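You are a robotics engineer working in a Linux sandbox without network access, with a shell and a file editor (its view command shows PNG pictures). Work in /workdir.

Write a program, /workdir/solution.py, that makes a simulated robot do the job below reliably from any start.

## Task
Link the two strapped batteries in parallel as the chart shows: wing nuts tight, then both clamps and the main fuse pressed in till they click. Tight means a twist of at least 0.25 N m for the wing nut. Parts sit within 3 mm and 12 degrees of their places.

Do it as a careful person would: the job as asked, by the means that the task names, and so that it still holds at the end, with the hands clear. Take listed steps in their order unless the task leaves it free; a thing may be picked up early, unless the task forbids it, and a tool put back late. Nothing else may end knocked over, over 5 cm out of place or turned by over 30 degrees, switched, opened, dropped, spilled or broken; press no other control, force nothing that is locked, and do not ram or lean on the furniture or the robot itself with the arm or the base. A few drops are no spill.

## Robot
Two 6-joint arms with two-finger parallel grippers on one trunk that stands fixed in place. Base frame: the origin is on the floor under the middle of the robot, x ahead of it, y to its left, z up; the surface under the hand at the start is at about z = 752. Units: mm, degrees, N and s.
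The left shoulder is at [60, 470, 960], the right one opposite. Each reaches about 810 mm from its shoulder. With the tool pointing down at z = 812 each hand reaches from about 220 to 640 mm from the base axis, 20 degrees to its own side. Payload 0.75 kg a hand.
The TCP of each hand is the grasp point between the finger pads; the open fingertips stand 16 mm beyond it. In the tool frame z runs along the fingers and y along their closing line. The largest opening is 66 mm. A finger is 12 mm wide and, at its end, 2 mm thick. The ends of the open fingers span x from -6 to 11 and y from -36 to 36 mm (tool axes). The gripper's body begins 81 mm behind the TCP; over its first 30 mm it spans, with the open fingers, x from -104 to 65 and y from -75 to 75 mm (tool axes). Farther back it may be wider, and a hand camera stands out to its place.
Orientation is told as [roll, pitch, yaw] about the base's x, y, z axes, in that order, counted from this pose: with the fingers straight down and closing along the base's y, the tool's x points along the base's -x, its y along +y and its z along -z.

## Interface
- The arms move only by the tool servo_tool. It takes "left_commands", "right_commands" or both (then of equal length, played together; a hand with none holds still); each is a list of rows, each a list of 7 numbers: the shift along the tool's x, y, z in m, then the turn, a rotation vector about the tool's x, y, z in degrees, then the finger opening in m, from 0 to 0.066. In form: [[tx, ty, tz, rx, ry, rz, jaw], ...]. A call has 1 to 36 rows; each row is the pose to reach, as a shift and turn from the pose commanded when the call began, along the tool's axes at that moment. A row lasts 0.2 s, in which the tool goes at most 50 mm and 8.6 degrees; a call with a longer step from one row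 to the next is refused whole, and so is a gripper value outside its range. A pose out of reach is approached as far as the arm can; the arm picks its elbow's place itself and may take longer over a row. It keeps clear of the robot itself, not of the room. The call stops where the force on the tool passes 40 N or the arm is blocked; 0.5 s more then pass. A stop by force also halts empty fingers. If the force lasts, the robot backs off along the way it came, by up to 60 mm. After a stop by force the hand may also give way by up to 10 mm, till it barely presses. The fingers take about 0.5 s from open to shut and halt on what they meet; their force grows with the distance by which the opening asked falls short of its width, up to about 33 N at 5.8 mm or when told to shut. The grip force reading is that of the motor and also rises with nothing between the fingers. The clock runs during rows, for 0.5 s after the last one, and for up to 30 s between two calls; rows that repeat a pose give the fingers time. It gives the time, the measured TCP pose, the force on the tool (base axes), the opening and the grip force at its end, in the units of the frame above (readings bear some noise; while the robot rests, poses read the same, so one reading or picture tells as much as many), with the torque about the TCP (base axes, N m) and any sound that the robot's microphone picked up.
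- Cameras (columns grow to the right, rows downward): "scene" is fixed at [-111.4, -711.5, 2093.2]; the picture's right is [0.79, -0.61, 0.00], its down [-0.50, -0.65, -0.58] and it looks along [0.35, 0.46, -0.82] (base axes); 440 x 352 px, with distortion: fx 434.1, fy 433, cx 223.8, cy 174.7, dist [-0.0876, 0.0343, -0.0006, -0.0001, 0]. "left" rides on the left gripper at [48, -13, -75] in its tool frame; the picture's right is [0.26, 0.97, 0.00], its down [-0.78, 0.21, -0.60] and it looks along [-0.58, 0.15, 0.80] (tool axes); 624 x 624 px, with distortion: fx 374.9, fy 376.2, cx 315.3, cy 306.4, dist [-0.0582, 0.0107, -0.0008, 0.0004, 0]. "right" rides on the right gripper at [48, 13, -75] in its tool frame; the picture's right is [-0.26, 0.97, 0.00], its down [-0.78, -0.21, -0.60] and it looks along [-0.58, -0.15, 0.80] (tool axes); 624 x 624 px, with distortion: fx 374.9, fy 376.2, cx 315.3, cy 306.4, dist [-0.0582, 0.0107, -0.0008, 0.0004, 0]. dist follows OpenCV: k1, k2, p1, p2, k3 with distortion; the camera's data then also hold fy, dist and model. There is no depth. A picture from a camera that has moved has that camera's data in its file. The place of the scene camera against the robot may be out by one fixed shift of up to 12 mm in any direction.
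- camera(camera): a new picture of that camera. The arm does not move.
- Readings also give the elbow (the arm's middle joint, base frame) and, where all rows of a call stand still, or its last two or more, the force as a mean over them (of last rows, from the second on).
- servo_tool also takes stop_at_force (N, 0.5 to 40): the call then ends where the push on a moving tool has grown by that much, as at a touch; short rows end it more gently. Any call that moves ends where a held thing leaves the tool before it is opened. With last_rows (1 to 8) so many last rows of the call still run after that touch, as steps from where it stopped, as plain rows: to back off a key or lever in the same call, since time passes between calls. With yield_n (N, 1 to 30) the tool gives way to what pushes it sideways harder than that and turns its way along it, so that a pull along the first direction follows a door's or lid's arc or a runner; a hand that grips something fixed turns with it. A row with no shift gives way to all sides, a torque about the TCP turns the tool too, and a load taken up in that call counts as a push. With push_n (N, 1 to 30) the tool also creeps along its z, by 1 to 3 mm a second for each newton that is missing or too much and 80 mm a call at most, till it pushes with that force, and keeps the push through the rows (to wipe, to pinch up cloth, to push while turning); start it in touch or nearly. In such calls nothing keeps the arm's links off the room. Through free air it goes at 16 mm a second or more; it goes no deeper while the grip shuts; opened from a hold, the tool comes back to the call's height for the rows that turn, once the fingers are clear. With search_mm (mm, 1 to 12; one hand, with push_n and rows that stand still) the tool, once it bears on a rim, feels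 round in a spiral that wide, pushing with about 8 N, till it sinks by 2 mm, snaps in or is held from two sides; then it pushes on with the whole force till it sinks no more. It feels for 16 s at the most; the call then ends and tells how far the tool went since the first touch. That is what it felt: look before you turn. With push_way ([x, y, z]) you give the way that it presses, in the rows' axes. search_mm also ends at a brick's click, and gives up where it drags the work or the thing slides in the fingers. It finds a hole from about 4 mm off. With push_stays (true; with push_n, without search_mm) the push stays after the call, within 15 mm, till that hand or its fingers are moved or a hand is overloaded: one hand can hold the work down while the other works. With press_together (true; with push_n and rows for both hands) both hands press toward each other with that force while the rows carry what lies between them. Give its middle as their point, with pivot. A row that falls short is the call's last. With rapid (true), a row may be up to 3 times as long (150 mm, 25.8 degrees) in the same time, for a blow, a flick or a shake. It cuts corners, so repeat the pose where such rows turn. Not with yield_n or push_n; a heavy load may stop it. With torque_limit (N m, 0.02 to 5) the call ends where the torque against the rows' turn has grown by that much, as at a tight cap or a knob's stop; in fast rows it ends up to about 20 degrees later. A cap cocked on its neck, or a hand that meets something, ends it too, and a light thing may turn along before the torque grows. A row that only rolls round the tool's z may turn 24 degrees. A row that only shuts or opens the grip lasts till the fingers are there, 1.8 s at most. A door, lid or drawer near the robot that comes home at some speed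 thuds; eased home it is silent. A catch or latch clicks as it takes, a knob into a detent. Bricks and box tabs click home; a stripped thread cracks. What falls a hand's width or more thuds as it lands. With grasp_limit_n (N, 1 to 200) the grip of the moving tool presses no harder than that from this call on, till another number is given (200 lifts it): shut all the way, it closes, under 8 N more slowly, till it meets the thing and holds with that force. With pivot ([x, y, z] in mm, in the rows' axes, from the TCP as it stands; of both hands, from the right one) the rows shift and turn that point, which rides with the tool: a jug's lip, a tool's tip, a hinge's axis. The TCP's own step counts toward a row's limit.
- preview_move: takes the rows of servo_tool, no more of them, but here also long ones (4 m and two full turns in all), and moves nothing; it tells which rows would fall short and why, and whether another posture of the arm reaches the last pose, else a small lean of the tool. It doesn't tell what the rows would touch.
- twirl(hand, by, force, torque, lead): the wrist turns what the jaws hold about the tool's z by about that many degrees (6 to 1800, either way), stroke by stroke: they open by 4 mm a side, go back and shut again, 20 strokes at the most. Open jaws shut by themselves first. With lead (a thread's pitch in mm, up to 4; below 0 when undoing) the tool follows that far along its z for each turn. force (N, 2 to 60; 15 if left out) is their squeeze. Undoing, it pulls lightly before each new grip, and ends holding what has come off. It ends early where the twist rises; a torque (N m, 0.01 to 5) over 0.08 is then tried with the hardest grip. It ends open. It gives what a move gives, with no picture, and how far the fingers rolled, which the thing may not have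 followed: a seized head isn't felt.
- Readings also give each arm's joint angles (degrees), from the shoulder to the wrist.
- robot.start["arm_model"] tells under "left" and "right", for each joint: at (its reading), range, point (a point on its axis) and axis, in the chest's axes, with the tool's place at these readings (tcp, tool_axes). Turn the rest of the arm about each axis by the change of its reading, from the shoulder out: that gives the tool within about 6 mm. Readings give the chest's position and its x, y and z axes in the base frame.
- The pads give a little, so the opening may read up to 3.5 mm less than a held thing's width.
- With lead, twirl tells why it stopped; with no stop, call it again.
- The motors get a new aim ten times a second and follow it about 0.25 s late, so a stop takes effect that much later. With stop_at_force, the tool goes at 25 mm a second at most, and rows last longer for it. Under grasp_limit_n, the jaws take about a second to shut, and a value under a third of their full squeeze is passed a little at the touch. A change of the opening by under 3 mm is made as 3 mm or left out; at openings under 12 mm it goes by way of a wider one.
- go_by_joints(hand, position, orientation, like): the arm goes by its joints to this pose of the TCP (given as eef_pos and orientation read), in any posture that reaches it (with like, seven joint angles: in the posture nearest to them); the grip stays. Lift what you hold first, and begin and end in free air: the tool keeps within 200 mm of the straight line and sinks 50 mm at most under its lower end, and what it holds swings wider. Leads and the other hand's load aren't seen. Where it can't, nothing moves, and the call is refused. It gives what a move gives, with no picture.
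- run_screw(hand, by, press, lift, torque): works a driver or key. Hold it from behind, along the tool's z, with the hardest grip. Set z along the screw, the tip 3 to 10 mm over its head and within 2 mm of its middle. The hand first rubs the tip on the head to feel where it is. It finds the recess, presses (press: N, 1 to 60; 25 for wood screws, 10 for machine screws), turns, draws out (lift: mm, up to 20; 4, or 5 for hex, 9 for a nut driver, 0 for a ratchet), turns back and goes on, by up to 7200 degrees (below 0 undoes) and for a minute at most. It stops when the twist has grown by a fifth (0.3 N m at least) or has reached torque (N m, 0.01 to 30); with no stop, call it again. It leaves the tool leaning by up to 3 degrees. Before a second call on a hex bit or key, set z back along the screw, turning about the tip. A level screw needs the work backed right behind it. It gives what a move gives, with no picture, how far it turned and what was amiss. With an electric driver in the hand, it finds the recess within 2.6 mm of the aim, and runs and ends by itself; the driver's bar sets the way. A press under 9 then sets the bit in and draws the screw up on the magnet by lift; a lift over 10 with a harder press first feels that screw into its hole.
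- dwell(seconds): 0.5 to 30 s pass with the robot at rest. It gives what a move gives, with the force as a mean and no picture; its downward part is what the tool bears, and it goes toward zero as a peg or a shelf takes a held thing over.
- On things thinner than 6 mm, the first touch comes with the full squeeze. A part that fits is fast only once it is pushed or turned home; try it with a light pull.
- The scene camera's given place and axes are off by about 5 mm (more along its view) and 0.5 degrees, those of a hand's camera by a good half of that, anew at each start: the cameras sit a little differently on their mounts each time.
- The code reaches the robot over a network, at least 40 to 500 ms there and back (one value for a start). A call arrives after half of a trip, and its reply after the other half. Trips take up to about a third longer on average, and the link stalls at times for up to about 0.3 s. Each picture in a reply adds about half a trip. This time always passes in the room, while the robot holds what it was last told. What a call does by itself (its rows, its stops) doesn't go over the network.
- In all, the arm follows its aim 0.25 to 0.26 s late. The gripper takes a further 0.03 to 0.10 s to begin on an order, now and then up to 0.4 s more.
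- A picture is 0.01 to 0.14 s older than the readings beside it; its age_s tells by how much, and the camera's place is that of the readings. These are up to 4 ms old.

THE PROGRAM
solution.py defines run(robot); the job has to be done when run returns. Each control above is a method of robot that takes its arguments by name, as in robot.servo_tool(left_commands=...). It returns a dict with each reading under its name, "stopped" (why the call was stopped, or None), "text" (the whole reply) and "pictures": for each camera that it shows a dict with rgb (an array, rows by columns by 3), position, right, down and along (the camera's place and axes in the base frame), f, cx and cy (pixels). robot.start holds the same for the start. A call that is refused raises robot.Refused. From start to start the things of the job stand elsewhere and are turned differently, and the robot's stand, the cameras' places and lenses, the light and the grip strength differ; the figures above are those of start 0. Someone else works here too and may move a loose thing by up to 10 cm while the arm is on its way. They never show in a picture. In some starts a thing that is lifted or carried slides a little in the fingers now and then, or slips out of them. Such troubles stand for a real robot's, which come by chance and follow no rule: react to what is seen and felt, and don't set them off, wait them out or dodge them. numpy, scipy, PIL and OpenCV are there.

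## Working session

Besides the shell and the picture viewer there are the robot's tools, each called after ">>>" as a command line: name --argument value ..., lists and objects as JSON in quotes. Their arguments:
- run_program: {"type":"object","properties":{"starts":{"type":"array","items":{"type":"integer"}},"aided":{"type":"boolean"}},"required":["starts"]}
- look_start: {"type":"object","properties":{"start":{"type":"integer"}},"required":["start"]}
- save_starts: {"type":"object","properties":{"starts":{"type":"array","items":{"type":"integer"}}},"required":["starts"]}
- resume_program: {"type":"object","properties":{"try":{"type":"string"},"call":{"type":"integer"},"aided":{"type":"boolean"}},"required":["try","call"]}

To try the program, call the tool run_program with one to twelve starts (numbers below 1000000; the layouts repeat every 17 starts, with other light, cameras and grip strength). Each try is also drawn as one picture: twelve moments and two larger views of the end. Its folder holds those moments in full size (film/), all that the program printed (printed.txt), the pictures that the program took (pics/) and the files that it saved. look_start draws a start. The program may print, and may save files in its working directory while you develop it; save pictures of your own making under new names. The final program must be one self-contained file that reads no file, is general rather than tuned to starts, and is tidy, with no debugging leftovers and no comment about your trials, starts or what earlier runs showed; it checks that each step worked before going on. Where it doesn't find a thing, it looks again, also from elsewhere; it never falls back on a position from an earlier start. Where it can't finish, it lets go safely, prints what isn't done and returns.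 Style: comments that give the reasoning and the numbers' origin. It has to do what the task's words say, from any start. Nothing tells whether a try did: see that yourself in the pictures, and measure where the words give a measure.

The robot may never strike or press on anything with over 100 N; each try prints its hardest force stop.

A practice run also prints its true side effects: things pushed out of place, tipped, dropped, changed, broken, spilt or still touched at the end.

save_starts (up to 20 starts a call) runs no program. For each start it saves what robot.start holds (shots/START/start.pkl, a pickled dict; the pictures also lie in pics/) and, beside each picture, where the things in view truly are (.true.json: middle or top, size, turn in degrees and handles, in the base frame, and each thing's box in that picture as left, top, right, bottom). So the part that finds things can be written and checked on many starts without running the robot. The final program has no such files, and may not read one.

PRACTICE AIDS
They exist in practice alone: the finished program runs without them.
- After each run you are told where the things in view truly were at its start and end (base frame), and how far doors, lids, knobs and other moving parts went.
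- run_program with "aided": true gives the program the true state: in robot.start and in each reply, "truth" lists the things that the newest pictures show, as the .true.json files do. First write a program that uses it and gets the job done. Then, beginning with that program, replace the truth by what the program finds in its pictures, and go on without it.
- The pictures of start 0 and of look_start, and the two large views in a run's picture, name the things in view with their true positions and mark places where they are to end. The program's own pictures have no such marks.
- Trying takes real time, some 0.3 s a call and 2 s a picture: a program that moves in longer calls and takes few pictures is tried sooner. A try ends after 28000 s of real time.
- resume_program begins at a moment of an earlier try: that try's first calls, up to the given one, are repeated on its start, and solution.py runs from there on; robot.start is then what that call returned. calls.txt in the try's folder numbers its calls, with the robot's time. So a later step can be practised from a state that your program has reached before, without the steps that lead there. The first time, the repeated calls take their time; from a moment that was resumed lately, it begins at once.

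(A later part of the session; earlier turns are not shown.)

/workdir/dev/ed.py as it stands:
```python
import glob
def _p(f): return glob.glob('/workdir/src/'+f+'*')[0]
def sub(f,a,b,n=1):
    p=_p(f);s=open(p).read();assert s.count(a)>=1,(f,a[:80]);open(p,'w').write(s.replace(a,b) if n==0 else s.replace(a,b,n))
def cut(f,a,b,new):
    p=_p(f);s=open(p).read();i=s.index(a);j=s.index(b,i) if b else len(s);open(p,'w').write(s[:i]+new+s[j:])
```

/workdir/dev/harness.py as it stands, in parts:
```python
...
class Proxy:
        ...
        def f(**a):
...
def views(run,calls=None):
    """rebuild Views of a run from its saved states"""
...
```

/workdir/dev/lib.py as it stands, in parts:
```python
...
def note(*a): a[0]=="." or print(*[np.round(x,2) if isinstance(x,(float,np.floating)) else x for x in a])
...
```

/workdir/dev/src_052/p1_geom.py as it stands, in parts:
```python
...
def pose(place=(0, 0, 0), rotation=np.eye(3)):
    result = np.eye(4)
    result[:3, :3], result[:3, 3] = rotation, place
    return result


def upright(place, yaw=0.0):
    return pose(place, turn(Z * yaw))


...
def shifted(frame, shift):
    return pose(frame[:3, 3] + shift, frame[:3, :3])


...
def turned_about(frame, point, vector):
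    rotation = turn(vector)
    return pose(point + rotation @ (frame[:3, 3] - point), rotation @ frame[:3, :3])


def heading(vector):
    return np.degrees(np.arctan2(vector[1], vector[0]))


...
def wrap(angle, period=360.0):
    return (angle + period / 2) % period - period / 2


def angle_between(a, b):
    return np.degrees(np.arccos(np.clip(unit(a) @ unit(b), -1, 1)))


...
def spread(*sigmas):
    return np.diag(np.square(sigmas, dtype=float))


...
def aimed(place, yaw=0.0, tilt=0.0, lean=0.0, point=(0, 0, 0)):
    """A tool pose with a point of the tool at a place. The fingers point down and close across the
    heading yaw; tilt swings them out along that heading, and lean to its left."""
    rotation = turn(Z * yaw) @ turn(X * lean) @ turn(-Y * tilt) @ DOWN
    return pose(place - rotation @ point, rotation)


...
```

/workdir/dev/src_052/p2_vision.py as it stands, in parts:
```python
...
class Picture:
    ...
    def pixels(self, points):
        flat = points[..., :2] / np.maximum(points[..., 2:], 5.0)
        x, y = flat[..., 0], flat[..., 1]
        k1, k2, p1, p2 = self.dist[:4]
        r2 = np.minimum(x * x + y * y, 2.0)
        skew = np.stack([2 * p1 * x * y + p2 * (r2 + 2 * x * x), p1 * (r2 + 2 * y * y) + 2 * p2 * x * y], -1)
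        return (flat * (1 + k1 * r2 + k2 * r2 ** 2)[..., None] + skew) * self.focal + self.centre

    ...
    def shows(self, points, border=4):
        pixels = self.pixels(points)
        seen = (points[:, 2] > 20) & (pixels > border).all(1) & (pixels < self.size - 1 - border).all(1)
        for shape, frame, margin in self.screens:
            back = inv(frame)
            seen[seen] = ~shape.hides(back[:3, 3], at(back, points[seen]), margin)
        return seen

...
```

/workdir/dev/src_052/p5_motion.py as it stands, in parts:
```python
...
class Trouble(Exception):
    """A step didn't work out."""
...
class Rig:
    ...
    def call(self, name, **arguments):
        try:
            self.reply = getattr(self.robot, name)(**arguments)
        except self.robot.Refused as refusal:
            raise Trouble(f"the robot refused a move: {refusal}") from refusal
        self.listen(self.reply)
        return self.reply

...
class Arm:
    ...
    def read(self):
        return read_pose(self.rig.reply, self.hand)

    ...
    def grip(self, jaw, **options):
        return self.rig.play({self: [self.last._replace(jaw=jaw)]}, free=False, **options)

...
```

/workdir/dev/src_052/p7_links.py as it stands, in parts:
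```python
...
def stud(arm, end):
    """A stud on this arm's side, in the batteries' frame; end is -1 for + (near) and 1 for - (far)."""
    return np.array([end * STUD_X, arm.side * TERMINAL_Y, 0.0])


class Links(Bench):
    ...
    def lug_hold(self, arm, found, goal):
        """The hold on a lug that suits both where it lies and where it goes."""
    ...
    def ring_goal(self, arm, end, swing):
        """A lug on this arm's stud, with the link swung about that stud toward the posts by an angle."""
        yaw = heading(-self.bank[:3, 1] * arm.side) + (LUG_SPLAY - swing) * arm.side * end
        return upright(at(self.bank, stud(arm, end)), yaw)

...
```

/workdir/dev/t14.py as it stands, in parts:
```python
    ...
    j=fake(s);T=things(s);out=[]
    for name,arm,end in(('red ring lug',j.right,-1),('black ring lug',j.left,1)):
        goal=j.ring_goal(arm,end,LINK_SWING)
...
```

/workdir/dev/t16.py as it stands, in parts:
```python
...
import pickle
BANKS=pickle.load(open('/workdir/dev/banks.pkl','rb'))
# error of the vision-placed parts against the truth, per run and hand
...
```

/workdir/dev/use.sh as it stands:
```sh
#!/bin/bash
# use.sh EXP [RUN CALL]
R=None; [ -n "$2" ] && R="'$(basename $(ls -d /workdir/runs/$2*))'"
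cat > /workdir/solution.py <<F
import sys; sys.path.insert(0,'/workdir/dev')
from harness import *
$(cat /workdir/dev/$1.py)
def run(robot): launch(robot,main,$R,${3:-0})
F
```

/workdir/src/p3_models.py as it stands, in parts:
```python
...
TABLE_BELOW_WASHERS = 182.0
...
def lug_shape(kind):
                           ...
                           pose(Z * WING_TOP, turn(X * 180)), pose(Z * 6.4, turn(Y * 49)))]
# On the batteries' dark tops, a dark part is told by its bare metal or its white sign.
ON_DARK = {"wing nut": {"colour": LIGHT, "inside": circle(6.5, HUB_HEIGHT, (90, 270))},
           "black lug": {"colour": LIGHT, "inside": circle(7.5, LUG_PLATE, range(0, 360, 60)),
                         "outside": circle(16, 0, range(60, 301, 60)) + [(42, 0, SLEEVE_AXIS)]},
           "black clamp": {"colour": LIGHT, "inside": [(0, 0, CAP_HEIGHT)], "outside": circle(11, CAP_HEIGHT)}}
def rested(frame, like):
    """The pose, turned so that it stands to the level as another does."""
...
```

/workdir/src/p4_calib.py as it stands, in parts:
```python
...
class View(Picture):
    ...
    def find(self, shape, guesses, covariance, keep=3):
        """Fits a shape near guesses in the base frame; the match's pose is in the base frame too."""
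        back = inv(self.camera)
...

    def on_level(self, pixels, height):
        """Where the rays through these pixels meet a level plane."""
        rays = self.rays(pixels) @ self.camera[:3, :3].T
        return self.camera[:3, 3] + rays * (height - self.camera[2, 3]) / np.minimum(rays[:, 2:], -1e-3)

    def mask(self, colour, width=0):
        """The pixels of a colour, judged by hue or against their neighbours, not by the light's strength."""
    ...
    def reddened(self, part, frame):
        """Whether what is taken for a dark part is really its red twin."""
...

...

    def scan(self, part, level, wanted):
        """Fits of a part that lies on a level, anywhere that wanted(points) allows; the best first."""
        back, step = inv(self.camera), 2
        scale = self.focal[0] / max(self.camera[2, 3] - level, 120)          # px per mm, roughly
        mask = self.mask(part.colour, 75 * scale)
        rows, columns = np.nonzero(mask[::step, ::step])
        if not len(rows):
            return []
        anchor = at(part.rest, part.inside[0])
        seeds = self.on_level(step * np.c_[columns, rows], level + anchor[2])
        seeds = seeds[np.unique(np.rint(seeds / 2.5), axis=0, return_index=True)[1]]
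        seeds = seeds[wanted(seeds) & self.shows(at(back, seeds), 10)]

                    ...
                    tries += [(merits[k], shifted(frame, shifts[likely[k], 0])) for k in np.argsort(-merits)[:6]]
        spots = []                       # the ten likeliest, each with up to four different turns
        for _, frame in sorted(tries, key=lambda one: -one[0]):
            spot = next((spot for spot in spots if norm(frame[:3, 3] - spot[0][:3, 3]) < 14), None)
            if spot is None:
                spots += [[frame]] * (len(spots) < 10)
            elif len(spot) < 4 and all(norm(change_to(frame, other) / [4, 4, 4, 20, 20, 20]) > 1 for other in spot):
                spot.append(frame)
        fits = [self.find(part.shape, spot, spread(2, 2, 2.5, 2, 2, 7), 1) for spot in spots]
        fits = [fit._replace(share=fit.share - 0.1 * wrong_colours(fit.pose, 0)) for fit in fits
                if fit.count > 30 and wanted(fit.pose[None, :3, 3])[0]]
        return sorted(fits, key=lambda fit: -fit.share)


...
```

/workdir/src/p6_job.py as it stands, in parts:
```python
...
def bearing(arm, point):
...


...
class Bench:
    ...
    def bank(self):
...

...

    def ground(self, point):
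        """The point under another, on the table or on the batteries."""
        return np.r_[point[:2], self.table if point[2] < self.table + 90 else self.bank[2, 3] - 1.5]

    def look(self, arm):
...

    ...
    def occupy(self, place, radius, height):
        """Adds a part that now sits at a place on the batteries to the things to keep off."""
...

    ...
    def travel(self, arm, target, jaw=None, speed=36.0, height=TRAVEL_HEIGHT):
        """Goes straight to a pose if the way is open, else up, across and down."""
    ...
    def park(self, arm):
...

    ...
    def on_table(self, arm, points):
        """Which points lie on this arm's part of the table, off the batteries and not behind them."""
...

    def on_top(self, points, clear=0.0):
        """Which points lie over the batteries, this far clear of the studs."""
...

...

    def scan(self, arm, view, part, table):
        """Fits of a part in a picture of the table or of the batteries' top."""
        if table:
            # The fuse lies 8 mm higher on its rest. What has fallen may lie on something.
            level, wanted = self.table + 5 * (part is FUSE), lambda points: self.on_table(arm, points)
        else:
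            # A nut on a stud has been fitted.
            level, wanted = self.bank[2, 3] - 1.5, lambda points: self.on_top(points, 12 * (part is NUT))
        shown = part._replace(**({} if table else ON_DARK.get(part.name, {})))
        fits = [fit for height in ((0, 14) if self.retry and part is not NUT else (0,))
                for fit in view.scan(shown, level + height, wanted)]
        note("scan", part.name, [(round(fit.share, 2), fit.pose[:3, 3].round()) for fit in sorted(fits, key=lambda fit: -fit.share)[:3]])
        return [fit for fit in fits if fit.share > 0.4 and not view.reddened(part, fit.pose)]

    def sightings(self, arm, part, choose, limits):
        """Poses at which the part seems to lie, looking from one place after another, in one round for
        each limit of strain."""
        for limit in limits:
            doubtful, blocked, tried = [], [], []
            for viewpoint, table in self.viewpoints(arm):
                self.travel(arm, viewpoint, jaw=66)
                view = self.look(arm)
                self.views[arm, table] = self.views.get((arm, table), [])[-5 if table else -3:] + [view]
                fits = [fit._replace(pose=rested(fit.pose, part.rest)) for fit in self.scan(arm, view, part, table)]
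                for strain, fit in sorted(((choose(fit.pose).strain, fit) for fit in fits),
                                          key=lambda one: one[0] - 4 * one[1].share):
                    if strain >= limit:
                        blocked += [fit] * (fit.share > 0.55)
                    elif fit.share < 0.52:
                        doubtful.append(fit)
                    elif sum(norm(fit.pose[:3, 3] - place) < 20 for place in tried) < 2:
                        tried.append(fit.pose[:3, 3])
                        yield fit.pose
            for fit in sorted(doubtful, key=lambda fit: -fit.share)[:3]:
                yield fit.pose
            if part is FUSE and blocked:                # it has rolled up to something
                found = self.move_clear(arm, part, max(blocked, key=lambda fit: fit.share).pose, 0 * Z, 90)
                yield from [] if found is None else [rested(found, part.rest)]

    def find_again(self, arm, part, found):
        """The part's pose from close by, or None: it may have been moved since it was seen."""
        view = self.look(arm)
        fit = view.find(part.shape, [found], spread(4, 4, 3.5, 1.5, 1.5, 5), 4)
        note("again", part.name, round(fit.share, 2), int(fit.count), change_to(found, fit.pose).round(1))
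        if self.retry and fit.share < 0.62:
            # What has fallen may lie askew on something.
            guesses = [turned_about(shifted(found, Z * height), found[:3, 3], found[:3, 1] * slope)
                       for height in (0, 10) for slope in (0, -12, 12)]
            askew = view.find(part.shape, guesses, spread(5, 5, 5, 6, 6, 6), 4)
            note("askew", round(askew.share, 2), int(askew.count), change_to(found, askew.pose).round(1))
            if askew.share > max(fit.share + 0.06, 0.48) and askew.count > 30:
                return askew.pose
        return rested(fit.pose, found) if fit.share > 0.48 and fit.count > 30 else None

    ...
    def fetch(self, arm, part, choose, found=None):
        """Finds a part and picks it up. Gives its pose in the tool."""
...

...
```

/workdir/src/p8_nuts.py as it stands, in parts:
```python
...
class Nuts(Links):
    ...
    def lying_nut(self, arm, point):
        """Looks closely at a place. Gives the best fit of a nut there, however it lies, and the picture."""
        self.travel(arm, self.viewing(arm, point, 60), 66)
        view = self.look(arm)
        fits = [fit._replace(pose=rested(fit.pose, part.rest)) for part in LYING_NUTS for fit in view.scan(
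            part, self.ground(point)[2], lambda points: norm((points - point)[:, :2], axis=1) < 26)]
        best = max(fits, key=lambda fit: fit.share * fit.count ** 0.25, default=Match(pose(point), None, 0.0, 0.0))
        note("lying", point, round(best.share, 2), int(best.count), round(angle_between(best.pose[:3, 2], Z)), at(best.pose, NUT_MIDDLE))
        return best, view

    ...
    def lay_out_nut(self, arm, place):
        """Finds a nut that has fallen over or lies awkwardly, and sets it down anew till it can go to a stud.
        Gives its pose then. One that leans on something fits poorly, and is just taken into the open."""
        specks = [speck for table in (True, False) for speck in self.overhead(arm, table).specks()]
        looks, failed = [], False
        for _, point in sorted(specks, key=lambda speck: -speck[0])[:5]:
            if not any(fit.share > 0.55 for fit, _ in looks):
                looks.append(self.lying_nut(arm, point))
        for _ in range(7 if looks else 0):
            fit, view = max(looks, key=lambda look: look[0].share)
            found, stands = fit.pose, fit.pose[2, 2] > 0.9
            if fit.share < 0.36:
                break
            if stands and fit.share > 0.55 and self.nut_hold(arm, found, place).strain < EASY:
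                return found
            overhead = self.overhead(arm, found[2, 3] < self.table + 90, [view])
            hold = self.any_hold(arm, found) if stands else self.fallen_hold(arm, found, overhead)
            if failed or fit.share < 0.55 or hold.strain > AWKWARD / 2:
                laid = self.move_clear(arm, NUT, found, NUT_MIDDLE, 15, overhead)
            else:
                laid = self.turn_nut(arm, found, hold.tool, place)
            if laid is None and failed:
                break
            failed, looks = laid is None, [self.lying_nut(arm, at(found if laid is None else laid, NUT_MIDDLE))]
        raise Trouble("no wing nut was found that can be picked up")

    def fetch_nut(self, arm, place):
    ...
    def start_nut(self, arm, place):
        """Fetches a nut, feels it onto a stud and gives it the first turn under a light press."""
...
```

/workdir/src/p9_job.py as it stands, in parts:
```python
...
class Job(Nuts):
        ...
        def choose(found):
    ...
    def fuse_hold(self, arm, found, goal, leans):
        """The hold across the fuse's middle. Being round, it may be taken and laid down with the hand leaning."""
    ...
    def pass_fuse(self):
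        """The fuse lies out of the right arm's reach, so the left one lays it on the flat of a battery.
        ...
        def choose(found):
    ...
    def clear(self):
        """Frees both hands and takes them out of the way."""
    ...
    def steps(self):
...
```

View /workdir/view/a.png

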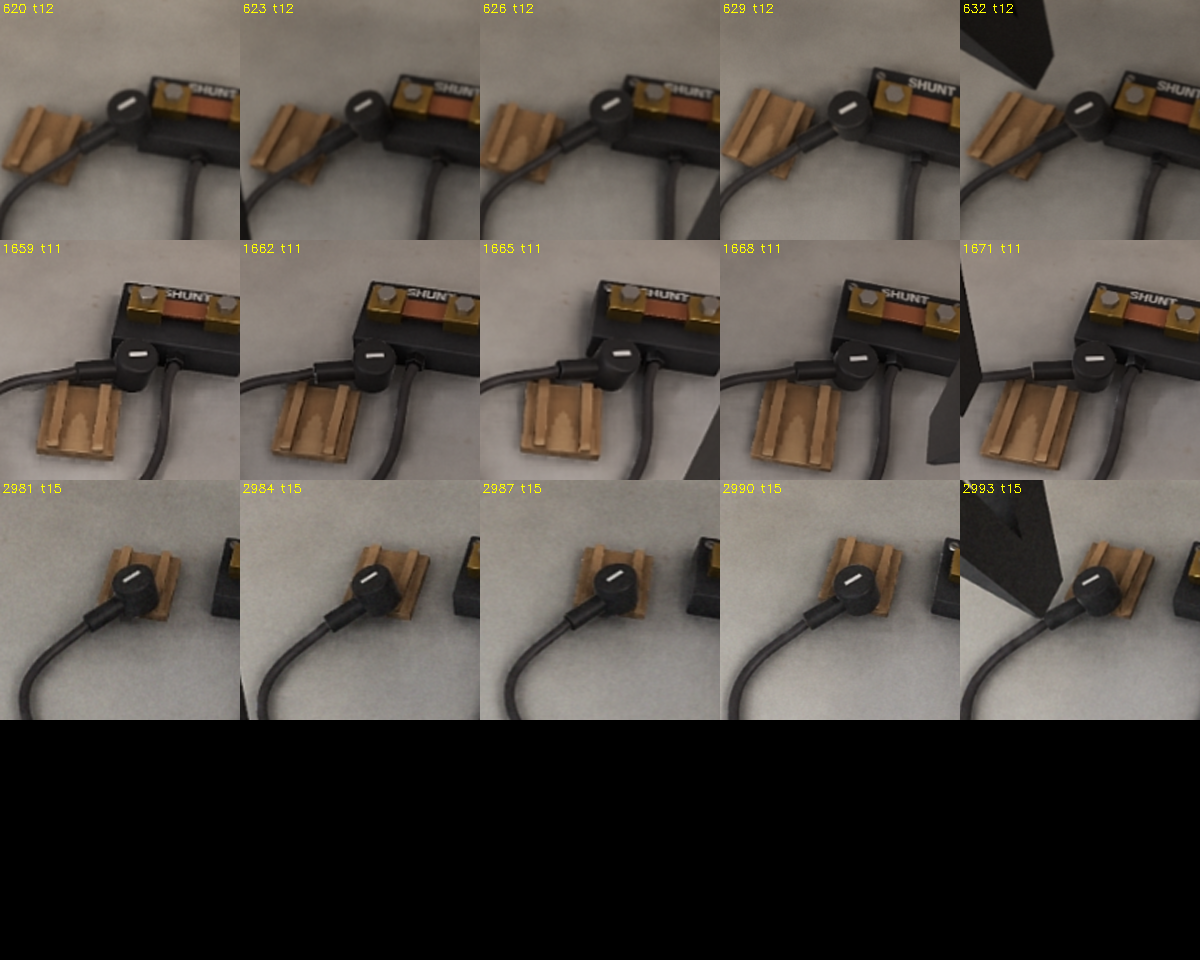

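```bash
cd /workdir; python - <<'E'
import sys; sys.path.insert(0,'/workdir/dev')
from ed import *
sub('p4','''    def scan(self, part, level, wanted):
        """Fits of a part that lies on a level, anywhere that wanted(points) allows; the best first."""''','''    def scan(self, part, level, wanted, askew=False):
        """Fits of a part that lies on a level, or askew near it, wherever wanted(points) allows; the best first."""''')
sub('p4','''        fits = [self.find(part.shape, spot, spread(2, 2, 2.5, 2, 2, 7), 1) for spot in spots]
''','''        doubt = spread(2, 2, 2.5, 2, 2, 7)
        fits = [self.find(part.shape, spot, doubt, 1) for spot in spots]
        if askew:
            fits = [self.find_askew(part.shape, fit.pose) for fit in sorted(fits, key=lambda fit: -fit.share)[:4]]
''')
sub('p4','''    def on_level(self''','''    def find_askew(self, shape, guess):
        """Fits a shape that may lie on something: a little nearer or farther, and sloping."""
        ray = guess[:3, 3] - self.camera[:3, 3]
        ray /= max(-ray[2], 0.3 * norm(ray))
        guesses = [turned_about(shifted(guess, ray * depth), guess[:3, 3], guess[:3, 1] * slope)
                   for depth in (0, -10, 10) for slope in (0, -12, 12)]
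        return self.find(shape, guesses, spread(4, 4, 4, 6, 6, 6), 2)

    def on_level(self''')
cut('p6','''            # What has fallen may lie askew on something.
''','''            note("askew"''','''            askew = view.find_askew(part.shape, found)
''')
cut('p6','    def scan(self, arm','    def sightings(','''    def scan(self, arm, view, part, table):
        """Fits of a part in a picture of the table or of the batteries' top."""
        def wanted(points):
            # A nut on a stud has been fitted.
            return self.on_table(arm, points) if table else self.on_top(points, 12 * (part is NUT))
        level = self.table + 5 * (part is FUSE) if table else self.bank[2, 3] - 1.5     # the fuse has a rest
        on_dark = part._replace(**ON_DARK.get(part.name, {}))
        fits = view.scan(part if table else on_dark, level, wanted)
        fits = [fit._replace(pose=rested(fit.pose, part.rest)) for fit in fits]
        if self.retry and part.name in TETHERED and max((fit.share for fit in fits), default=0) < 0.55:
            fits += view.scan(on_dark, level + 10, wanted, askew=True)
        note("scan", part.name, [(round(fit.share, 2), fit.pose[:3, 3].round()) for fit in sorted(fits, key=lambda fit: -fit.share)[:3]])
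        return [fit for fit in fits if fit.share > 0.4 and not view.reddened(part, fit.pose)]

''')
sub('p6','''                fits = [fit._replace(pose=rested(fit.pose, part.rest)) for fit in self.scan(arm, view, part, table)]
                for strain, fit in sorted(((choose(fit.pose).strain, fit) for fit in fits),
                                          key=lambda one: one[0] - 4 * one[1].share):''','''                rated = [(choose(fit.pose).strain, fit) for fit in self.scan(arm, view, part, table)]
                for strain, fit in sorted(rated, key=lambda one: one[0] - 4 * one[1].share):''')
sub('p3','''# On the batteries' dark tops''','''# A part on a cable doesn't always come to lie flat when it falls.
TETHERED = [part.name for part in (*LUGS.values(), *CLAMPS.values())]
# On the batteries' dark tops''')
E
cat > /tmp/t5.py <<'E'
import sys; sys.path.insert(0,'/workdir/dev')
from harness import *
import time
part=CLAMPS[DARK]
for run,a,b in (('052_start119',615,640),('052_start123',1655,1680),('052_start132',2975,3000)):
  print(run)
  for v in views(run,set(range(a,b))):
    j=v.job;arm=getattr(j,v.hand);v.screens.append((BATTERY_BODY, inv(v.camera) @ j.bank, 0.0))
    T=[t for t in v.truth if t['name']=='black push-on clamp']
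    if not T or T[0]['centre'][2]>850: continue
    t=T[0];d=norm(v.camera[:3,3]-t['centre']);t0=time.time()
    F=v.scan(part._replace(**ON_DARK[part.name]),j.table+10,lambda p:j.on_table(arm,p),True)
    print('  ',v.n,int(d),t['centre'][2],t['tilt'],[(round(f.share,2),int(f.count),round(angle_between(f.pose[:3,2],Z)),(at(f.pose,[14,0,12])-t['centre']).round().tolist(),int(wrap(heading(f.pose[:3,0])-t['yaw']))) for f in F[:2]],round(time.time()-t0))
E
python /tmp/t5.py 2>&1 | cut -c1-150
```

```text
052_start119
   617 432 772.0 12 [(0.29, 32, 18, [-5.0, -88.0, -16.0], 150), (0.22, 32, 27, [43.0, -108.0, -5.0], 62)] 2
   620 457 772.0 12 [(0.63, 57, 10, [-2.0, 4.0, -4.0], -176), (0.37, 48, 12, [40.0, -74.0, -20.0], -73)] 3
   623 426 772.0 12 [(0.74, 69, 7, [-4.0, 5.0, -2.0], -175), (0.36, 31, 7, [-197.0, -193.0, -12.0], -120)] 3
   626 451 772.0 12 [(0.67, 62, 8, [-5.0, 3.0, 1.0], -175), (0.38, 45, 13, [-55.0, 59.0, -11.0], -158)] 3
   629 326 772.0 12 [(0.66, 61, 12, [-4.0, 3.0, -1.0], -177), (0.34, 42, 17, [19.0, -12.0, -3.0], 36)] 3
   632 344 772.0 12 [(0.72, 66, 10, [-6.0, 3.0, 1.0], -177), (0.3, 43, 1, [23.0, -85.0, -23.0], 141)] 3
   635 504 772.0 12 [(0.77, 70, 8, [-4.0, 5.0, -2.0], -175), (0.38, 31, 13, [-203.0, -191.0, -4.0], -122)] 4
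   638 539 772.0 12 [(0.11, 33, 14, [38.0, -85.0, -14.0], 156), (-0.01, 37, 16, [29.0, -106.0, -4.0], 50)] 2
052_start123
   1656 418 757.0 11 [(0.21, 36, 12, [45.0, -70.0, 14.0], 157), (0.04, 35, 22, [61.0, -81.0, 6.0], 78)] 2
   1659 522 757.0 11 [(0.43, 53, 6, [26.0, 1.0, 5.0], -111), (0.39, 30, 11, [-88.0, -150.0, -10.0], 76)] 4
   1662 483 757.0 11 [(0.73, 66, 12, [-7.0, 3.0, -1.0], -177), (0.39, 50, 8, [7.0, -62.0, 6.0], 160)] 4
   1665 524 757.0 11 [(0.35, 54, 10, [-18.0, -33.0, 5.0], -109), (0.34, 45, 3, [15.0, 1.0, 16.0], -123)] 4
   1668 378 757.0 11 [(0.38, 45, 17, [-61.0, 34.0, 7.0], -108), (0.35, 48, 2, [46.0, -19.0, -7.0], -19)] 4
   1671 392 757.0 11 [(0.54, 63, 11, [-6.0, 3.0, -3.0], -178), (0.32, 44, 13, [-99.0, -124.0, -8.0], -124)] 3
   1674 571 757.0 11 [(0.54, 53, 10, [-1.0, -23.0, 1.0], 7), (0.36, 30, 24, [-62.0, -170.0, 7.0], -110)] 4
   1677 546 757.0 11 [(0.52, 34, 17, [-102.0, -143.0, -9.0], -102), (0.45, 35, 17, [-103.0, -144.0, -8.0], -101)] 3
052_start132
   2978 446 762.0 15 [] 0
   2981 485 762.0 15 [(0.85, 78, 11, [-6.0, -2.0, 7.0], -176), (0.6, 54, 9, [10.0, -134.0, 1.0], 136)] 4
   2984 459 762.0 15 [(0.88, 82, 10, [-5.0, -3.0, 6.0], -174), (0.58, 52, 19, [12.0, -99.0, 0.0], -47)] 3
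   2987 480 762.0 15 [(0.88, 80, 13, [-3.0, -0.0, 6.0], -178), (0.42, 49, 8, [11.0, -95.0, 1.0], -46)] 3
   2990 349 762.0 15 [(0.93, 85, 15, [-1.0, -1.0, 3.0], -178), (0.93, 84, 14, [-2.0, -1.0, 5.0], -177)] 3
   2993 372 762.0 15 [(0.9, 71, 13, [-3.0, -3.0, 6.0], -176), (0.9, 71, 13, [-3.0, -2.0, 5.0], -178)] 3
   2996 543 762.0 15 [(0.81, 74, 10, [-9.0, -2.0, 7.0], -176), (0.39, 34, 9, [-161.0, -241.0, 7.0], 38)] 4
   2999 559 762.0 15 [(0.44, 45, 9, [-332.0, -499.0, 3.0], -63), (0.25, 33, 8, [17.0, -141.0, -10.0], -44)] 3
```

```bash
cd /workdir; cat > /tmp/t6.py <<'E'
import sys; sys.path.insert(0,'/workdir/dev')
from harness import *
import time,lib
for run,a,b,col in (('052_start120',80,125,RED),('052_start120',395,440,DARK),('052_start121',76,120,RED),('052_start122',187,230,DARK),('052_start132',212,255,DARK)):
  print(run);part=LUGS[col]
  for v in views(run,set(range(a,b))):
    j=v.job;arm=getattr(j,v.hand);v.screens.append((BATTERY_BODY, inv(v.camera) @ j.bank, 0.0));j.retry=True
    T=[t for t in v.truth if t['name']==('red' if col==RED else 'black')+' ring lug' and v.shows(at(inv(v.camera),[t['centre']]),20)[0]]
    if not T: continue
    t0=time.time();F=j.scan(arm,v,part,False)
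    goal=j.ring_goal(arm,-1 if col==RED else 1,LINK_SWING)
    print('  ',v.n,[(int(norm(v.camera[:3,3]-t['centre'])),t['yaw'],t['tilt']) for t in T],[(round(f.share,2),int(f.count),round(angle_between(f.pose[:3,2],Z)),int(min(norm(at(f.pose,[20.5,0,6])-t['centre']) for t in T)),int(heading(f.pose[:3,0])),round(min(j.lug_hold(arm,f.pose,goal).strain,999),1)) for f in F[:3]],round(time.time()-t0))
E
python /tmp/t6.py 2>&1 | grep -v scan | cut -c1-190
```

```text
052_start120
   82 [(139, 109.0, 15)] [(0.41, 30, 0, 198, -25, 999), (0.71, 88, 15, 2, 108, 0.0)] 4
   86 [(158, -126.0, 13)] [(0.52, 73, 0, 4, -127, 0.0), (0.51, 30, 0, 35, 50, 999), (0.72, 97, 13, 4, -125, 0.0)] 4
   108 [(209, 109.0, 15)] [(0.61, 72, 0, 11, 111, 0.0)] 2
   114 [(254, -126.0, 13)] [(0.81, 84, 0, 9, -126, 999)] 1
052_start120
   397 [(117, -71.0, 2)] [] 4
   401 [(135, 54.0, 0)] [] 4
   423 [(381, 54.0, 0)] [(0.43, 66, 0, 8, 65, 999)] 6
   426 [(218, -71.0, 2), (304, 54.0, 0)] [] 5
   429 [(334, 54.0, 0)] [(0.56, 31, 0, 81, 63, 999)] 2
   432 [(191, -71.0, 2), (239, 54.0, 0)] [] 5
052_start121
   78 [(225, -121.0, 1), (189, 114.0, 1)] [(0.85, 59, 0, 9, 113, 0.0), (0.74, 90, 0, 11, -121, 999)] 2
   82 [(251, -121.0, 1), (377, 114.0, 1)] [(0.8, 95, 0, 9, -120, 2.1), (0.73, 86, 0, 18, -112, 0.5), (0.54, 78, 0, 11, 114, 999)] 2
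   89 [(195, 114.0, 1)] [(0.8, 86, 0, 11, 113, 0.0)] 2
   104 [(247, 114.0, 1)] [] 0
   107 [(271, -121.0, 1), (234, 114.0, 1)] [(0.83, 90, 0, 10, 113, 0.0), (0.82, 95, 0, 11, -121, 999)] 2
   113 [(239, -121.0, 1)] [(0.84, 95, 0, 10, -121, 999), (0.42, 34, 0, 135, 1, 999)] 2
052_start122
   215 [(380, 63.0, 18)] [(0.4, 65, 0, 85, -4, 983.5), (0.42, 67, 7, 71, -6, 999)] 9
   218 [(199, -66.0, 18), (319, 63.0, 18)] [] 7
   221 [(339, 63.0, 18)] [(0.48, 57, 14, 8, 81, 999)] 7
   224 [(238, 63.0, 18)] [] 6
052_start132
   237 [(346, -79.0, 4)] [] 5
   240 [(295, -79.0, 4), (287, 46.0, 5)] [] 8
   246 [(254, 46.0, 5)] [(0.53, 42, 0, 162, 73, 999)] 8
```

```bash
cd /workdir; cat > /tmp/t2.py <<'E'
import sys; sys.path.insert(0,'/workdir/dev')
from harness import *
ims=[]
for run,cs in (('052_start120',(397,401,426,432)),('052_start122',(218,224)),('052_start132',(240,246))):
  for v in views(run,set(cs)):
    T=[t for t in (v.truth or []) if t['name']=='black ring lug']
    for t in T:
        p=at(inv(v.camera),[t['centre']])
        if not v.shows(p,20)[0]: continue
        u,w=v.pixels(p)[0];h=int(60*375/p[0,2])
        im=cv2.getRectSubPix(np.ascontiguousarray(v.rgb),(2*h,2*h),(float(u),float(w)))
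        im=cv2.resize(im,(280,280),interpolation=cv2.INTER_CUBIC)[::-1,::-1].copy()
        cv2.putText(im,f"{v.n} t{t['tilt']} y{t['yaw']}",(2,12),0,.4,(255,255,0));ims.append(im)
ims=(ims+[np.zeros((280,280,3),np.uint8)]*12)[:12]
cv2.imwrite('/workdir/view/a.png',np.vstack([np.hstack(ims[k:k+4]) for k in (0,4,8)])[...,::-1])
E
python /tmp/t2.py
```

```text
(no output)
```

View /workdir/view/a.png

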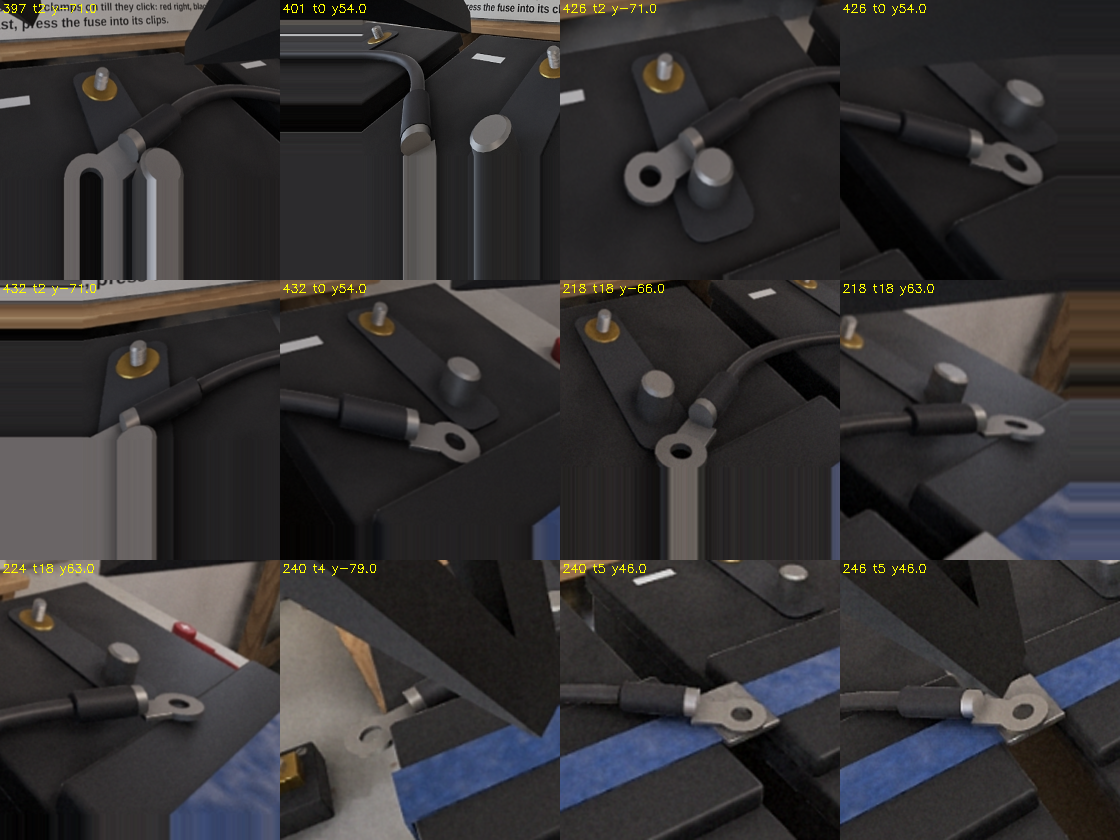

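```bash
cd /workdir; cat > /tmp/t6.py <<'E'
import sys; sys.path.insert(0,'/workdir/dev')
from harness import *
P=LUGS[DARK]._replace(**ON_DARK['black lug'])
S={'dark':P.shape,'any':lug_shape(ANY),'hid':lug_shape(HIDDEN)}
for run,cs in (('052_start120',(423,426,429,432)),('052_start122',(215,218,221,224)),('052_start132',(240,246))):
  for v in views(run,set(cs)):
    j=v.job;v.screens.append((BATTERY_BODY, inv(v.camera) @ j.bank, 0.0))
    T=[t for t in v.truth if t['name']=='black ring lug']
    o=[]
    for k,s in S.items():
        F=v.scan(P._replace(shape=s),j.bank[2,3]+4,lambda p:j.on_top(p),True)
        o.append((k,[(round(f.share,2),int(f.count),'T' if min(norm(at(f.pose,[20.5,0,6])-t['centre']) for t in T)<13 else 'f') for f in F[:3]]))
    print(v.n,str(o).replace("'",''))
E
python /tmp/t6.py 2>&1 | cut -c1-230
```

```text
423 [(dark, [(0.45, 68, T), (0.36, 56, f), (0.27, 45, f)]), (any, [(0.78, 110, f), (0.51, 76, T), (0.1, 49, f)]), (hid, [(0.67, 57, f), (0.6, 45, T), (0.49, 46, T)])]
426 [(dark, [(0.34, 58, T), (0.29, 55, f), (-0.35, 62, f)]), (any, [(0.59, 88, T), (0.16, 48, f), (-0.17, 54, f)]), (hid, [(0.76, 55, T), (0.23, 41, f), (0.0, 49, T)])]
429 [(dark, [(0.34, 42, T), (0.28, 32, f), (-0.33, 64, f)]), (any, [(0.29, 37, f), (0.28, 32, f), (0.25, 52, f)]), (hid, [(0.54, 35, f), (0.18, 36, T), (0.18, 31, f)])]
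432 [(dark, [(0.27, 60, T), (-0.17, 48, f), (-0.63, 46, f)]), (any, [(0.29, 86, T), (-0.01, 37, f)]), (hid, [(0.35, 48, T), (0.14, 37, f)])]
215 [(dark, [(0.42, 67, f), (0.34, 58, f), (0.23, 79, T)]), (any, [(0.54, 96, f), (0.42, 67, f), (0.26, 73, f)]), (hid, [(0.64, 55, f), (0.42, 52, f), (0.41, 40, f)])]
218 [(dark, [(0.31, 51, f), (0.08, 51, f), (0.03, 30, f)]), (any, [(0.22, 57, f), (-0.44, 34, f)]), (hid, [(-0.15, 32, f), (-0.15, 30, f)])]
221 [(dark, [(0.52, 61, T)]), (any, [(0.56, 34, f), (0.56, 67, f), (-0.62, 53, f)]), (hid, [(0.54, 48, f), (0.48, 38, f), (0.28, 38, f)])]
224 [(dark, [(-0.11, 34, f), (-0.41, 50, f)]), (any, [(-0.32, 65, f), (-0.41, 66, f), (-0.55, 42, f)]), (hid, [(-0.05, 38, f), (-0.07, 36, f), (-0.09, 31, f)])]
240 [(dark, [(0.38, 63, f), (0.36, 60, f), (0.22, 56, f)]), (any, [(0.73, 105, f), (0.36, 75, f), (0.16, 99, T)]), (hid, [(0.77, 56, f), (0.43, 38, f), (-0.3, 33, T)])]
246 [(dark, [(0.19, 35, f), (0.06, 34, f), (-0.03, 52, f)]), (any, [(0.4, 44, f), (0.18, 74, f), (0.17, 75, f)]), (hid, [(0.74, 42, f), (0.12, 36, f)])]
```

```bash
cd /workdir; python - <<'E'
import sys; sys.path.insert(0,'/workdir/dev')
from ed import *
sub('p4','mask = self.mask(part.colour, 75 * scale)','mask = self.mask(part.colour, (16 if part.colour == LIGHT else 75) * scale)')
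E
python /tmp/t6.py 2>&1 | cut -c1-230 > /tmp/o2 & python /tmp/t5.py 2>&1 | cut -c1-100 > /tmp/o3; wait; cat /tmp/o2; awk '{print $1,$5,$6}' /tmp/o3 | tr '\n' ' '
```

```text
423 [(dark, [(0.39, 54, f), (0.36, 56, f), (0.35, 56, f)]), (any, [(0.93, 110, f), (0.34, 76, f), (0.07, 64, f)]), (hid, [(0.94, 57, f), (0.51, 44, f), (0.07, 34, f)])]
426 [(dark, [(0.41, 62, T), (0.34, 58, T), (-0.29, 48, f)]), (any, [(0.7, 82, T), (0.59, 88, T), (0.26, 66, f)]), (hid, [(0.76, 55, T), (0.71, 50, T), (0.71, 49, T)])]
429 [(dark, [(0.45, 55, T), (0.27, 32, f)]), (any, [(0.57, 51, T), (0.4, 52, f), (0.28, 32, f)]), (hid, [(0.78, 33, T)])]
432 [(dark, [(0.42, 64, T), (0.31, 48, f)]), (any, [(0.65, 90, T), (0.22, 62, f), (-0.16, 48, f)]), (hid, [(0.67, 48, T), (0.26, 37, f), (0.06, 37, f)])]
215 [(dark, [(0.49, 58, f), (0.32, 67, f), (0.14, 65, f)]), (any, [(0.81, 96, f), (0.32, 67, f), (-0.15, 53, f)]), (hid, [(0.91, 55, f), (0.89, 52, f), (0.45, 39, f)])]
218 [(dark, [(0.63, 87, f), (0.39, 46, f), (-0.79, 54, f)]), (any, [(0.58, 95, f), (0.46, 79, T), (0.06, 57, f)]), (hid, [(0.58, 35, f), (0.39, 39, f), (0.37, 38, f)])]
221 [(dark, [(0.6, 38, f), (0.52, 61, T), (0.15, 53, f)]), (any, [(0.71, 67, f), (0.67, 90, f), (-0.04, 60, f)]), (hid, [(0.7, 46, f), (0.63, 45, T), (0.19, 32, f)])]
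224 [(dark, [(0.58, 31, f), (0.47, 66, f), (0.13, 50, f)]), (any, [(0.63, 87, T), (0.41, 38, f), (0.15, 53, f)]), (hid, [(0.48, 35, f), (0.46, 37, f), (0.37, 35, f)])]
240 [(dark, [(0.49, 58, f), (0.38, 63, f), (0.22, 56, f)]), (any, [(0.88, 104, f), (0.46, 35, f), (0.38, 59, f)]), (hid, [(0.92, 56, f), (0.47, 43, f), (0.13, 33, f)])]
246 [(dark, [(0.04, 35, f)]), (any, [(0.65, 69, f), (0.5, 70, T), (0.28, 74, f)]), (hid, [(0.68, 38, T), (0.61, 37, f)])]
052_start119   617 [(0.34, 31, 620 [(0.63, 57, 623 [(0.74, 69, 626 [(0.67, 62, 629 [(0.66, 61, 632 [(0.7, 65, 635 [(0.77, 70, 638 [(0.48, 42, 052_start123   1656 [(0.21, 36, 1659 [(0.49, 54, 1662 [(0.73, 66, 1665 [(0.58, 53, 1668 [(0.72, 67, 1671 [(0.7, 63, 1674 [(0.61, 55, 1677 [(0.52, 34, 052_start132   2978 [(0.55, 30, 2981 [(0.85, 78, 2984 [(0.88, 82, 2987 [(0.88, 80, 2990 [(0.93, 85, 2993 [(0.9, 71, 2996 [(0.81, 74, 2999 [(0.51, 46, 
```

```bash
cd /workdir; python - <<'E'
import sys; sys.path.insert(0,'/workdir/dev')
from ed import *
sub('p3','''           "black lug": {"colour": LIGHT, "inside"''','''           "black lug": {"colour": LIGHT, "shape": lug_shape(ANY), "inside"''')
s=open('/workdir/src/p3_models.py').read()
s+='''

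def on_dark(part):
    return part._replace(**ON_DARK.get(part.name, {}))
'''
open('/workdir/src/p3_models.py','w').write(s)
sub('p6','''        on_dark = part._replace(**ON_DARK.get(part.name, {}))
        fits = view.scan(part if table else on_dark, level, wanted)''','''        fits = view.scan(part if table else on_dark(part), level, wanted)''')
sub('p6','view.scan(on_dark, level + 10','view.scan(on_dark(part), level + 10')
sub('p6','''        view = self.look(arm)
        fit = view.find(part.shape, [found], spread(4, 4, 3.5''','''        view, shape = self.look(arm), (on_dark(part) if self.up_top(found[:3, 3]) else part).shape
        fit = view.find(shape, [found], spread(4, 4, 3.5''')
sub('p6','askew = view.find_askew(part.shape, found)','askew = view.find_askew(shape, found)')
sub('p6','''    def ground(self, point):''','''    def up_top(self, point):
        return point[2] > self.table + TABLE_BELOW_WASHERS / 2

    def ground(self, point):''')
sub('p6','self.table if point[2] < self.table + 90 else self.bank[2, 3] - 1.5]','self.bank[2, 3] - 1.5 if self.up_top(point) else self.table]')
sub('p8','found[2, 3] < self.table + 90, [view]','not self.up_top(found[:3, 3]), [view]')
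E
sed -n 1,200p dev/harness.py | head -90
```

```text
import builtins,time,traceback,copyreg,io
from lib import *
import lib
class Proxy:
    def __init__(s,robot,n):
        s.strict=False;s._r=robot;s.n=n;s.start=robot.start;s.Refused=robot.Refused;s.log=[];s.job=None;s.truth=robot.start.get('truth');s.rec('start',None,robot.start)
    def rec(s,name,args,rep):
        r={k:v for k,v in rep.items() if k!='pictures'}
        r['pictures']={c:{k:v for k,v in p.items() if k!='rgb'} for c,p in rep.get('pictures',{}).items()}
        for c,p in rep.get('pictures',{}).items(): cv2.imwrite(f'im_{s.n:03d}_{c}.png',p['rgb'][...,::-1])
        s.log.append((s.n,name,args,r));s.truth=rep.get('truth') or s.truth
        with open('log2.pkl','ab') as f: pickle.dump(s.log[-1],f)
    def save(s):
        if s.job is None: return
        class Pk(pickle.Pickler):
            def persistent_id(p,o):
                if o is s: return 'robot'
                if isinstance(o,Picture) or (isinstance(o,np.ndarray) and o.size>50000): return 'none'
        with open('states.pkl','ab') as f:
            b=io.BytesIO();Pk(b).dump(s.job);pickle.dump((s.n,b.getvalue()),f)
    def __getattr__(s,name):
        def f(**a):
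            s.save()
            try: rep=getattr(s._r,name)(**a)
            except s.Refused as e: print('REFUSED',name,e);raise
            s.n+=1;s.rec(name,a,rep)
            extra=[l for l in rep['text'].split('\n') if not l.startswith(('left_','right_','time','chest','left joints','right joints','taken','stops so far'))]
            if extra: print('  <',name,' | '.join(extra))
            if s.strict and name=='servo_tool' and (rep.get('stopped') and not ('stop_at_force' in a or 'torque_limit' in a or 'search_mm' in a) or 'out of reach' in rep['text']): raise RuntimeError('strict')
            return rep
        return f
    def things(s,name): return [t for t in s.truth if t['name']==name]
def records(path):
    with open(path,'rb') as f:
        while True:
            try: yield pickle.load(f)
            except EOFError: return
def loadstate(run,call,robot=None):
    class Up(pickle.Unpickler):
        def persistent_load(p,i): return robot if i=='robot' else None
    return Up(io.BytesIO([b for n,b in records(run+'/states.pkl') if n==call][-1])).load()
def launch(robot,main,run=None,call=0):
    out=open('out.txt','w');P=builtins.print;t0=time.time()
    r=Proxy(robot,call)
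    def pr(*a,**k): P(f'[{r.n} t{r.job.rig.reply["time"] if r.job else 0:.0f}]',*a,file=out,flush=True)
    builtins.print=pr
    try:
        r.job=loadstate('/workdir/runs/'+run,call,r) if run else Job(r)
        r.job.__class__=Job
        main(r.job,r)
    except Exception: P(traceback.format_exc(),file=out,flush=True);P('EXCEPTION')
    finally: r.save();pr('real',round(time.time()-t0));builtins.print=P
def views(run,calls=None):
    """rebuild Views of a run from its saved states"""
    run=sorted(glob.glob(f'/workdir/runs/{run}*'))[0];St=dict(records(run+'/states.pkl'))
    class Up(pickle.Unpickler):
        def persistent_load(p,i): return None
    for n,name,a,r in records(run+'/log2.pkl'):
        if name=='camera' and a['camera']!='scene' and (calls is None or n in calls):
            job=Up(io.BytesIO(St[n-1])).load();h=a['camera'];arm=getattr(job.rig,h)
            v=View({**r['pictures'][h],'rgb':cv2.imread(f'{run}/im_{n:03d}_{h}.png')[...,::-1]},job.rig.calibration,h,arm.joints,arm.opening)
            v.n=n;v.job=job;v.truth=r.get('truth');v.opening=arm.opening;yield v
```

```bash
cd /workdir; cat > dev/topple.py <<'E'
import random
def main(job,r):
    rnd=random.Random(int(r.start['left_eef_pos'][0]*1000));orig=Rig.play;st={'budget':None,'name':''}
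    def where():
        r.camera(camera='scene');b=job.bank[:3,3]
        return [(*[int(v) for v in np.array(t['centre'])-[b[0],b[1],0]],t.get('yaw'),t.get('tilt')) for t in r.truth if st['name'] in t['name'] and 'rest' not in t['name'] and 'holder' not in t['name'] and t['centre'][2]<940+40*('nut' not in t['name'])]
    def play(self,paths,free=True,**options):
        arm,rows=next(iter(paths.items()))
        if st['budget'] is not None and arm in job.sources and free and not options and arm.opening>5:
            k=st['budget']
            if len(rows)<=k: st['budget']-=len(rows)
            else:
                st['budget']=None
                orig(self,{arm:rows[:k]+[row._replace(jaw=arm.opening+12) for row in rows[k:k+2]]})
                arm.grip(0);self.call('dwell',seconds=2)
                print('DROP',st['name'],'at',(rows[k].aim[:3,3]-job.bank[:3,3]*[1,1,0]).round().tolist(),'->',where())
                return 'held thing left the tool (injected)'
        return orig(self,paths,free,**options)
    Rig.play=play
    def attempt(name,step,*a,tries=2,first=False):
        n=r.n;ok=False
        for k in range(tries):
            job.retry=k>0 or first
            try: step(*a);ok=True;break
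            except Trouble as t: print(f'Trouble with {name}: {t}.');job.clear()
        print('RESULT',name,'ok' if ok else 'FAILED '+str(where()),r.n-n);return ok
    def quick_nut(arm,end):
        place=stud(arm,end);job.start_nut(arm,place)
        job.occupy(place,WING_TIP,NUT_REST+WING_TOP);job.park(arm)
    def toss(arm,held):
        top=rnd.random()<.2
        p=at(job.bank,(rnd.uniform(-100,90),arm.side*(rnd.uniform(135,160) if top else rnd.uniform(205,250) if rnd.random()<.6 else rnd.uniform(250,380)),55))
        best=min(((job.strain(arm,t)+abs(angle_between((t@held)[:3,2],Z)-80)/20,t) for t in (aimed(p,bearing(arm,p)+y,tl,l) for y in(-60,-30,0,30,60) for tl in range(-30,51,10) for l in(-40,-20,0,20,40))),key=lambda o:o[0])[1]
        job.travel(arm,best);arm.grip(66);job.sources.pop(arm);job.rig.call('dwell',seconds=2)
        print('DROP',st['name'],round(angle_between((best@held)[:3,2],Z)),'->',where());job.park(arm)
    def again(arm): toss(arm,job.fetch_nut(arm,stud(arm,-1)))
    S=job.steps();L,R=job.left,job.right
    if not attempt(*S[0]): return
    for k,c in((1,'red'),(2,'black')):
        st['name']=c+' ring';st['budget']=rnd.randrange(22,42) if k==2 or rnd.random()<.4 else None
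        attempt(*S[k],tries=3);st['budget']=None
    st['name']='wing nut'
    for arm in(R,L):
        attempt('far nut '+arm.hand,quick_nut,arm,1)
        attempt('toss nut '+arm.hand,again,arm) and attempt('nut 1 '+arm.hand,again,arm,tries=1,first=True) and attempt('nut 2 '+arm.hand,quick_nut,arm,-1,tries=1,first=True)
    st['name']='main fuse'
    def roll():
        spot=job.bank@upright((-92,-48,9),90)
        held=job.fetch(L,FUSE,lambda f:job.fuse_hold(L,f,spot,(0,)))
        p=at(job.bank,(rnd.uniform(-100,60),rnd.uniform(203,225),55))
        job.travel(L,aimed(p,rnd.uniform(-25,25),15));L.grip(66);job.sources.pop(L);job.rig.call('dwell',seconds=3);print('DROP',st['name'],where());job.park(L)
    def relay():
        job.pass_fuse()
        if job.fuse_spot is None: raise Trouble('no fuse')
    attempt('toss fuse',roll) and attempt('fuse',relay,tries=1,first=True)
    st['name']='black push';st['budget']=rnd.randrange(10,34)
    attempt(*S[9],tries=3)
E
dev/use.sh topple; python -c "compile(open('solution.py').read(),'s','exec')"
```

```text
(no output)
```

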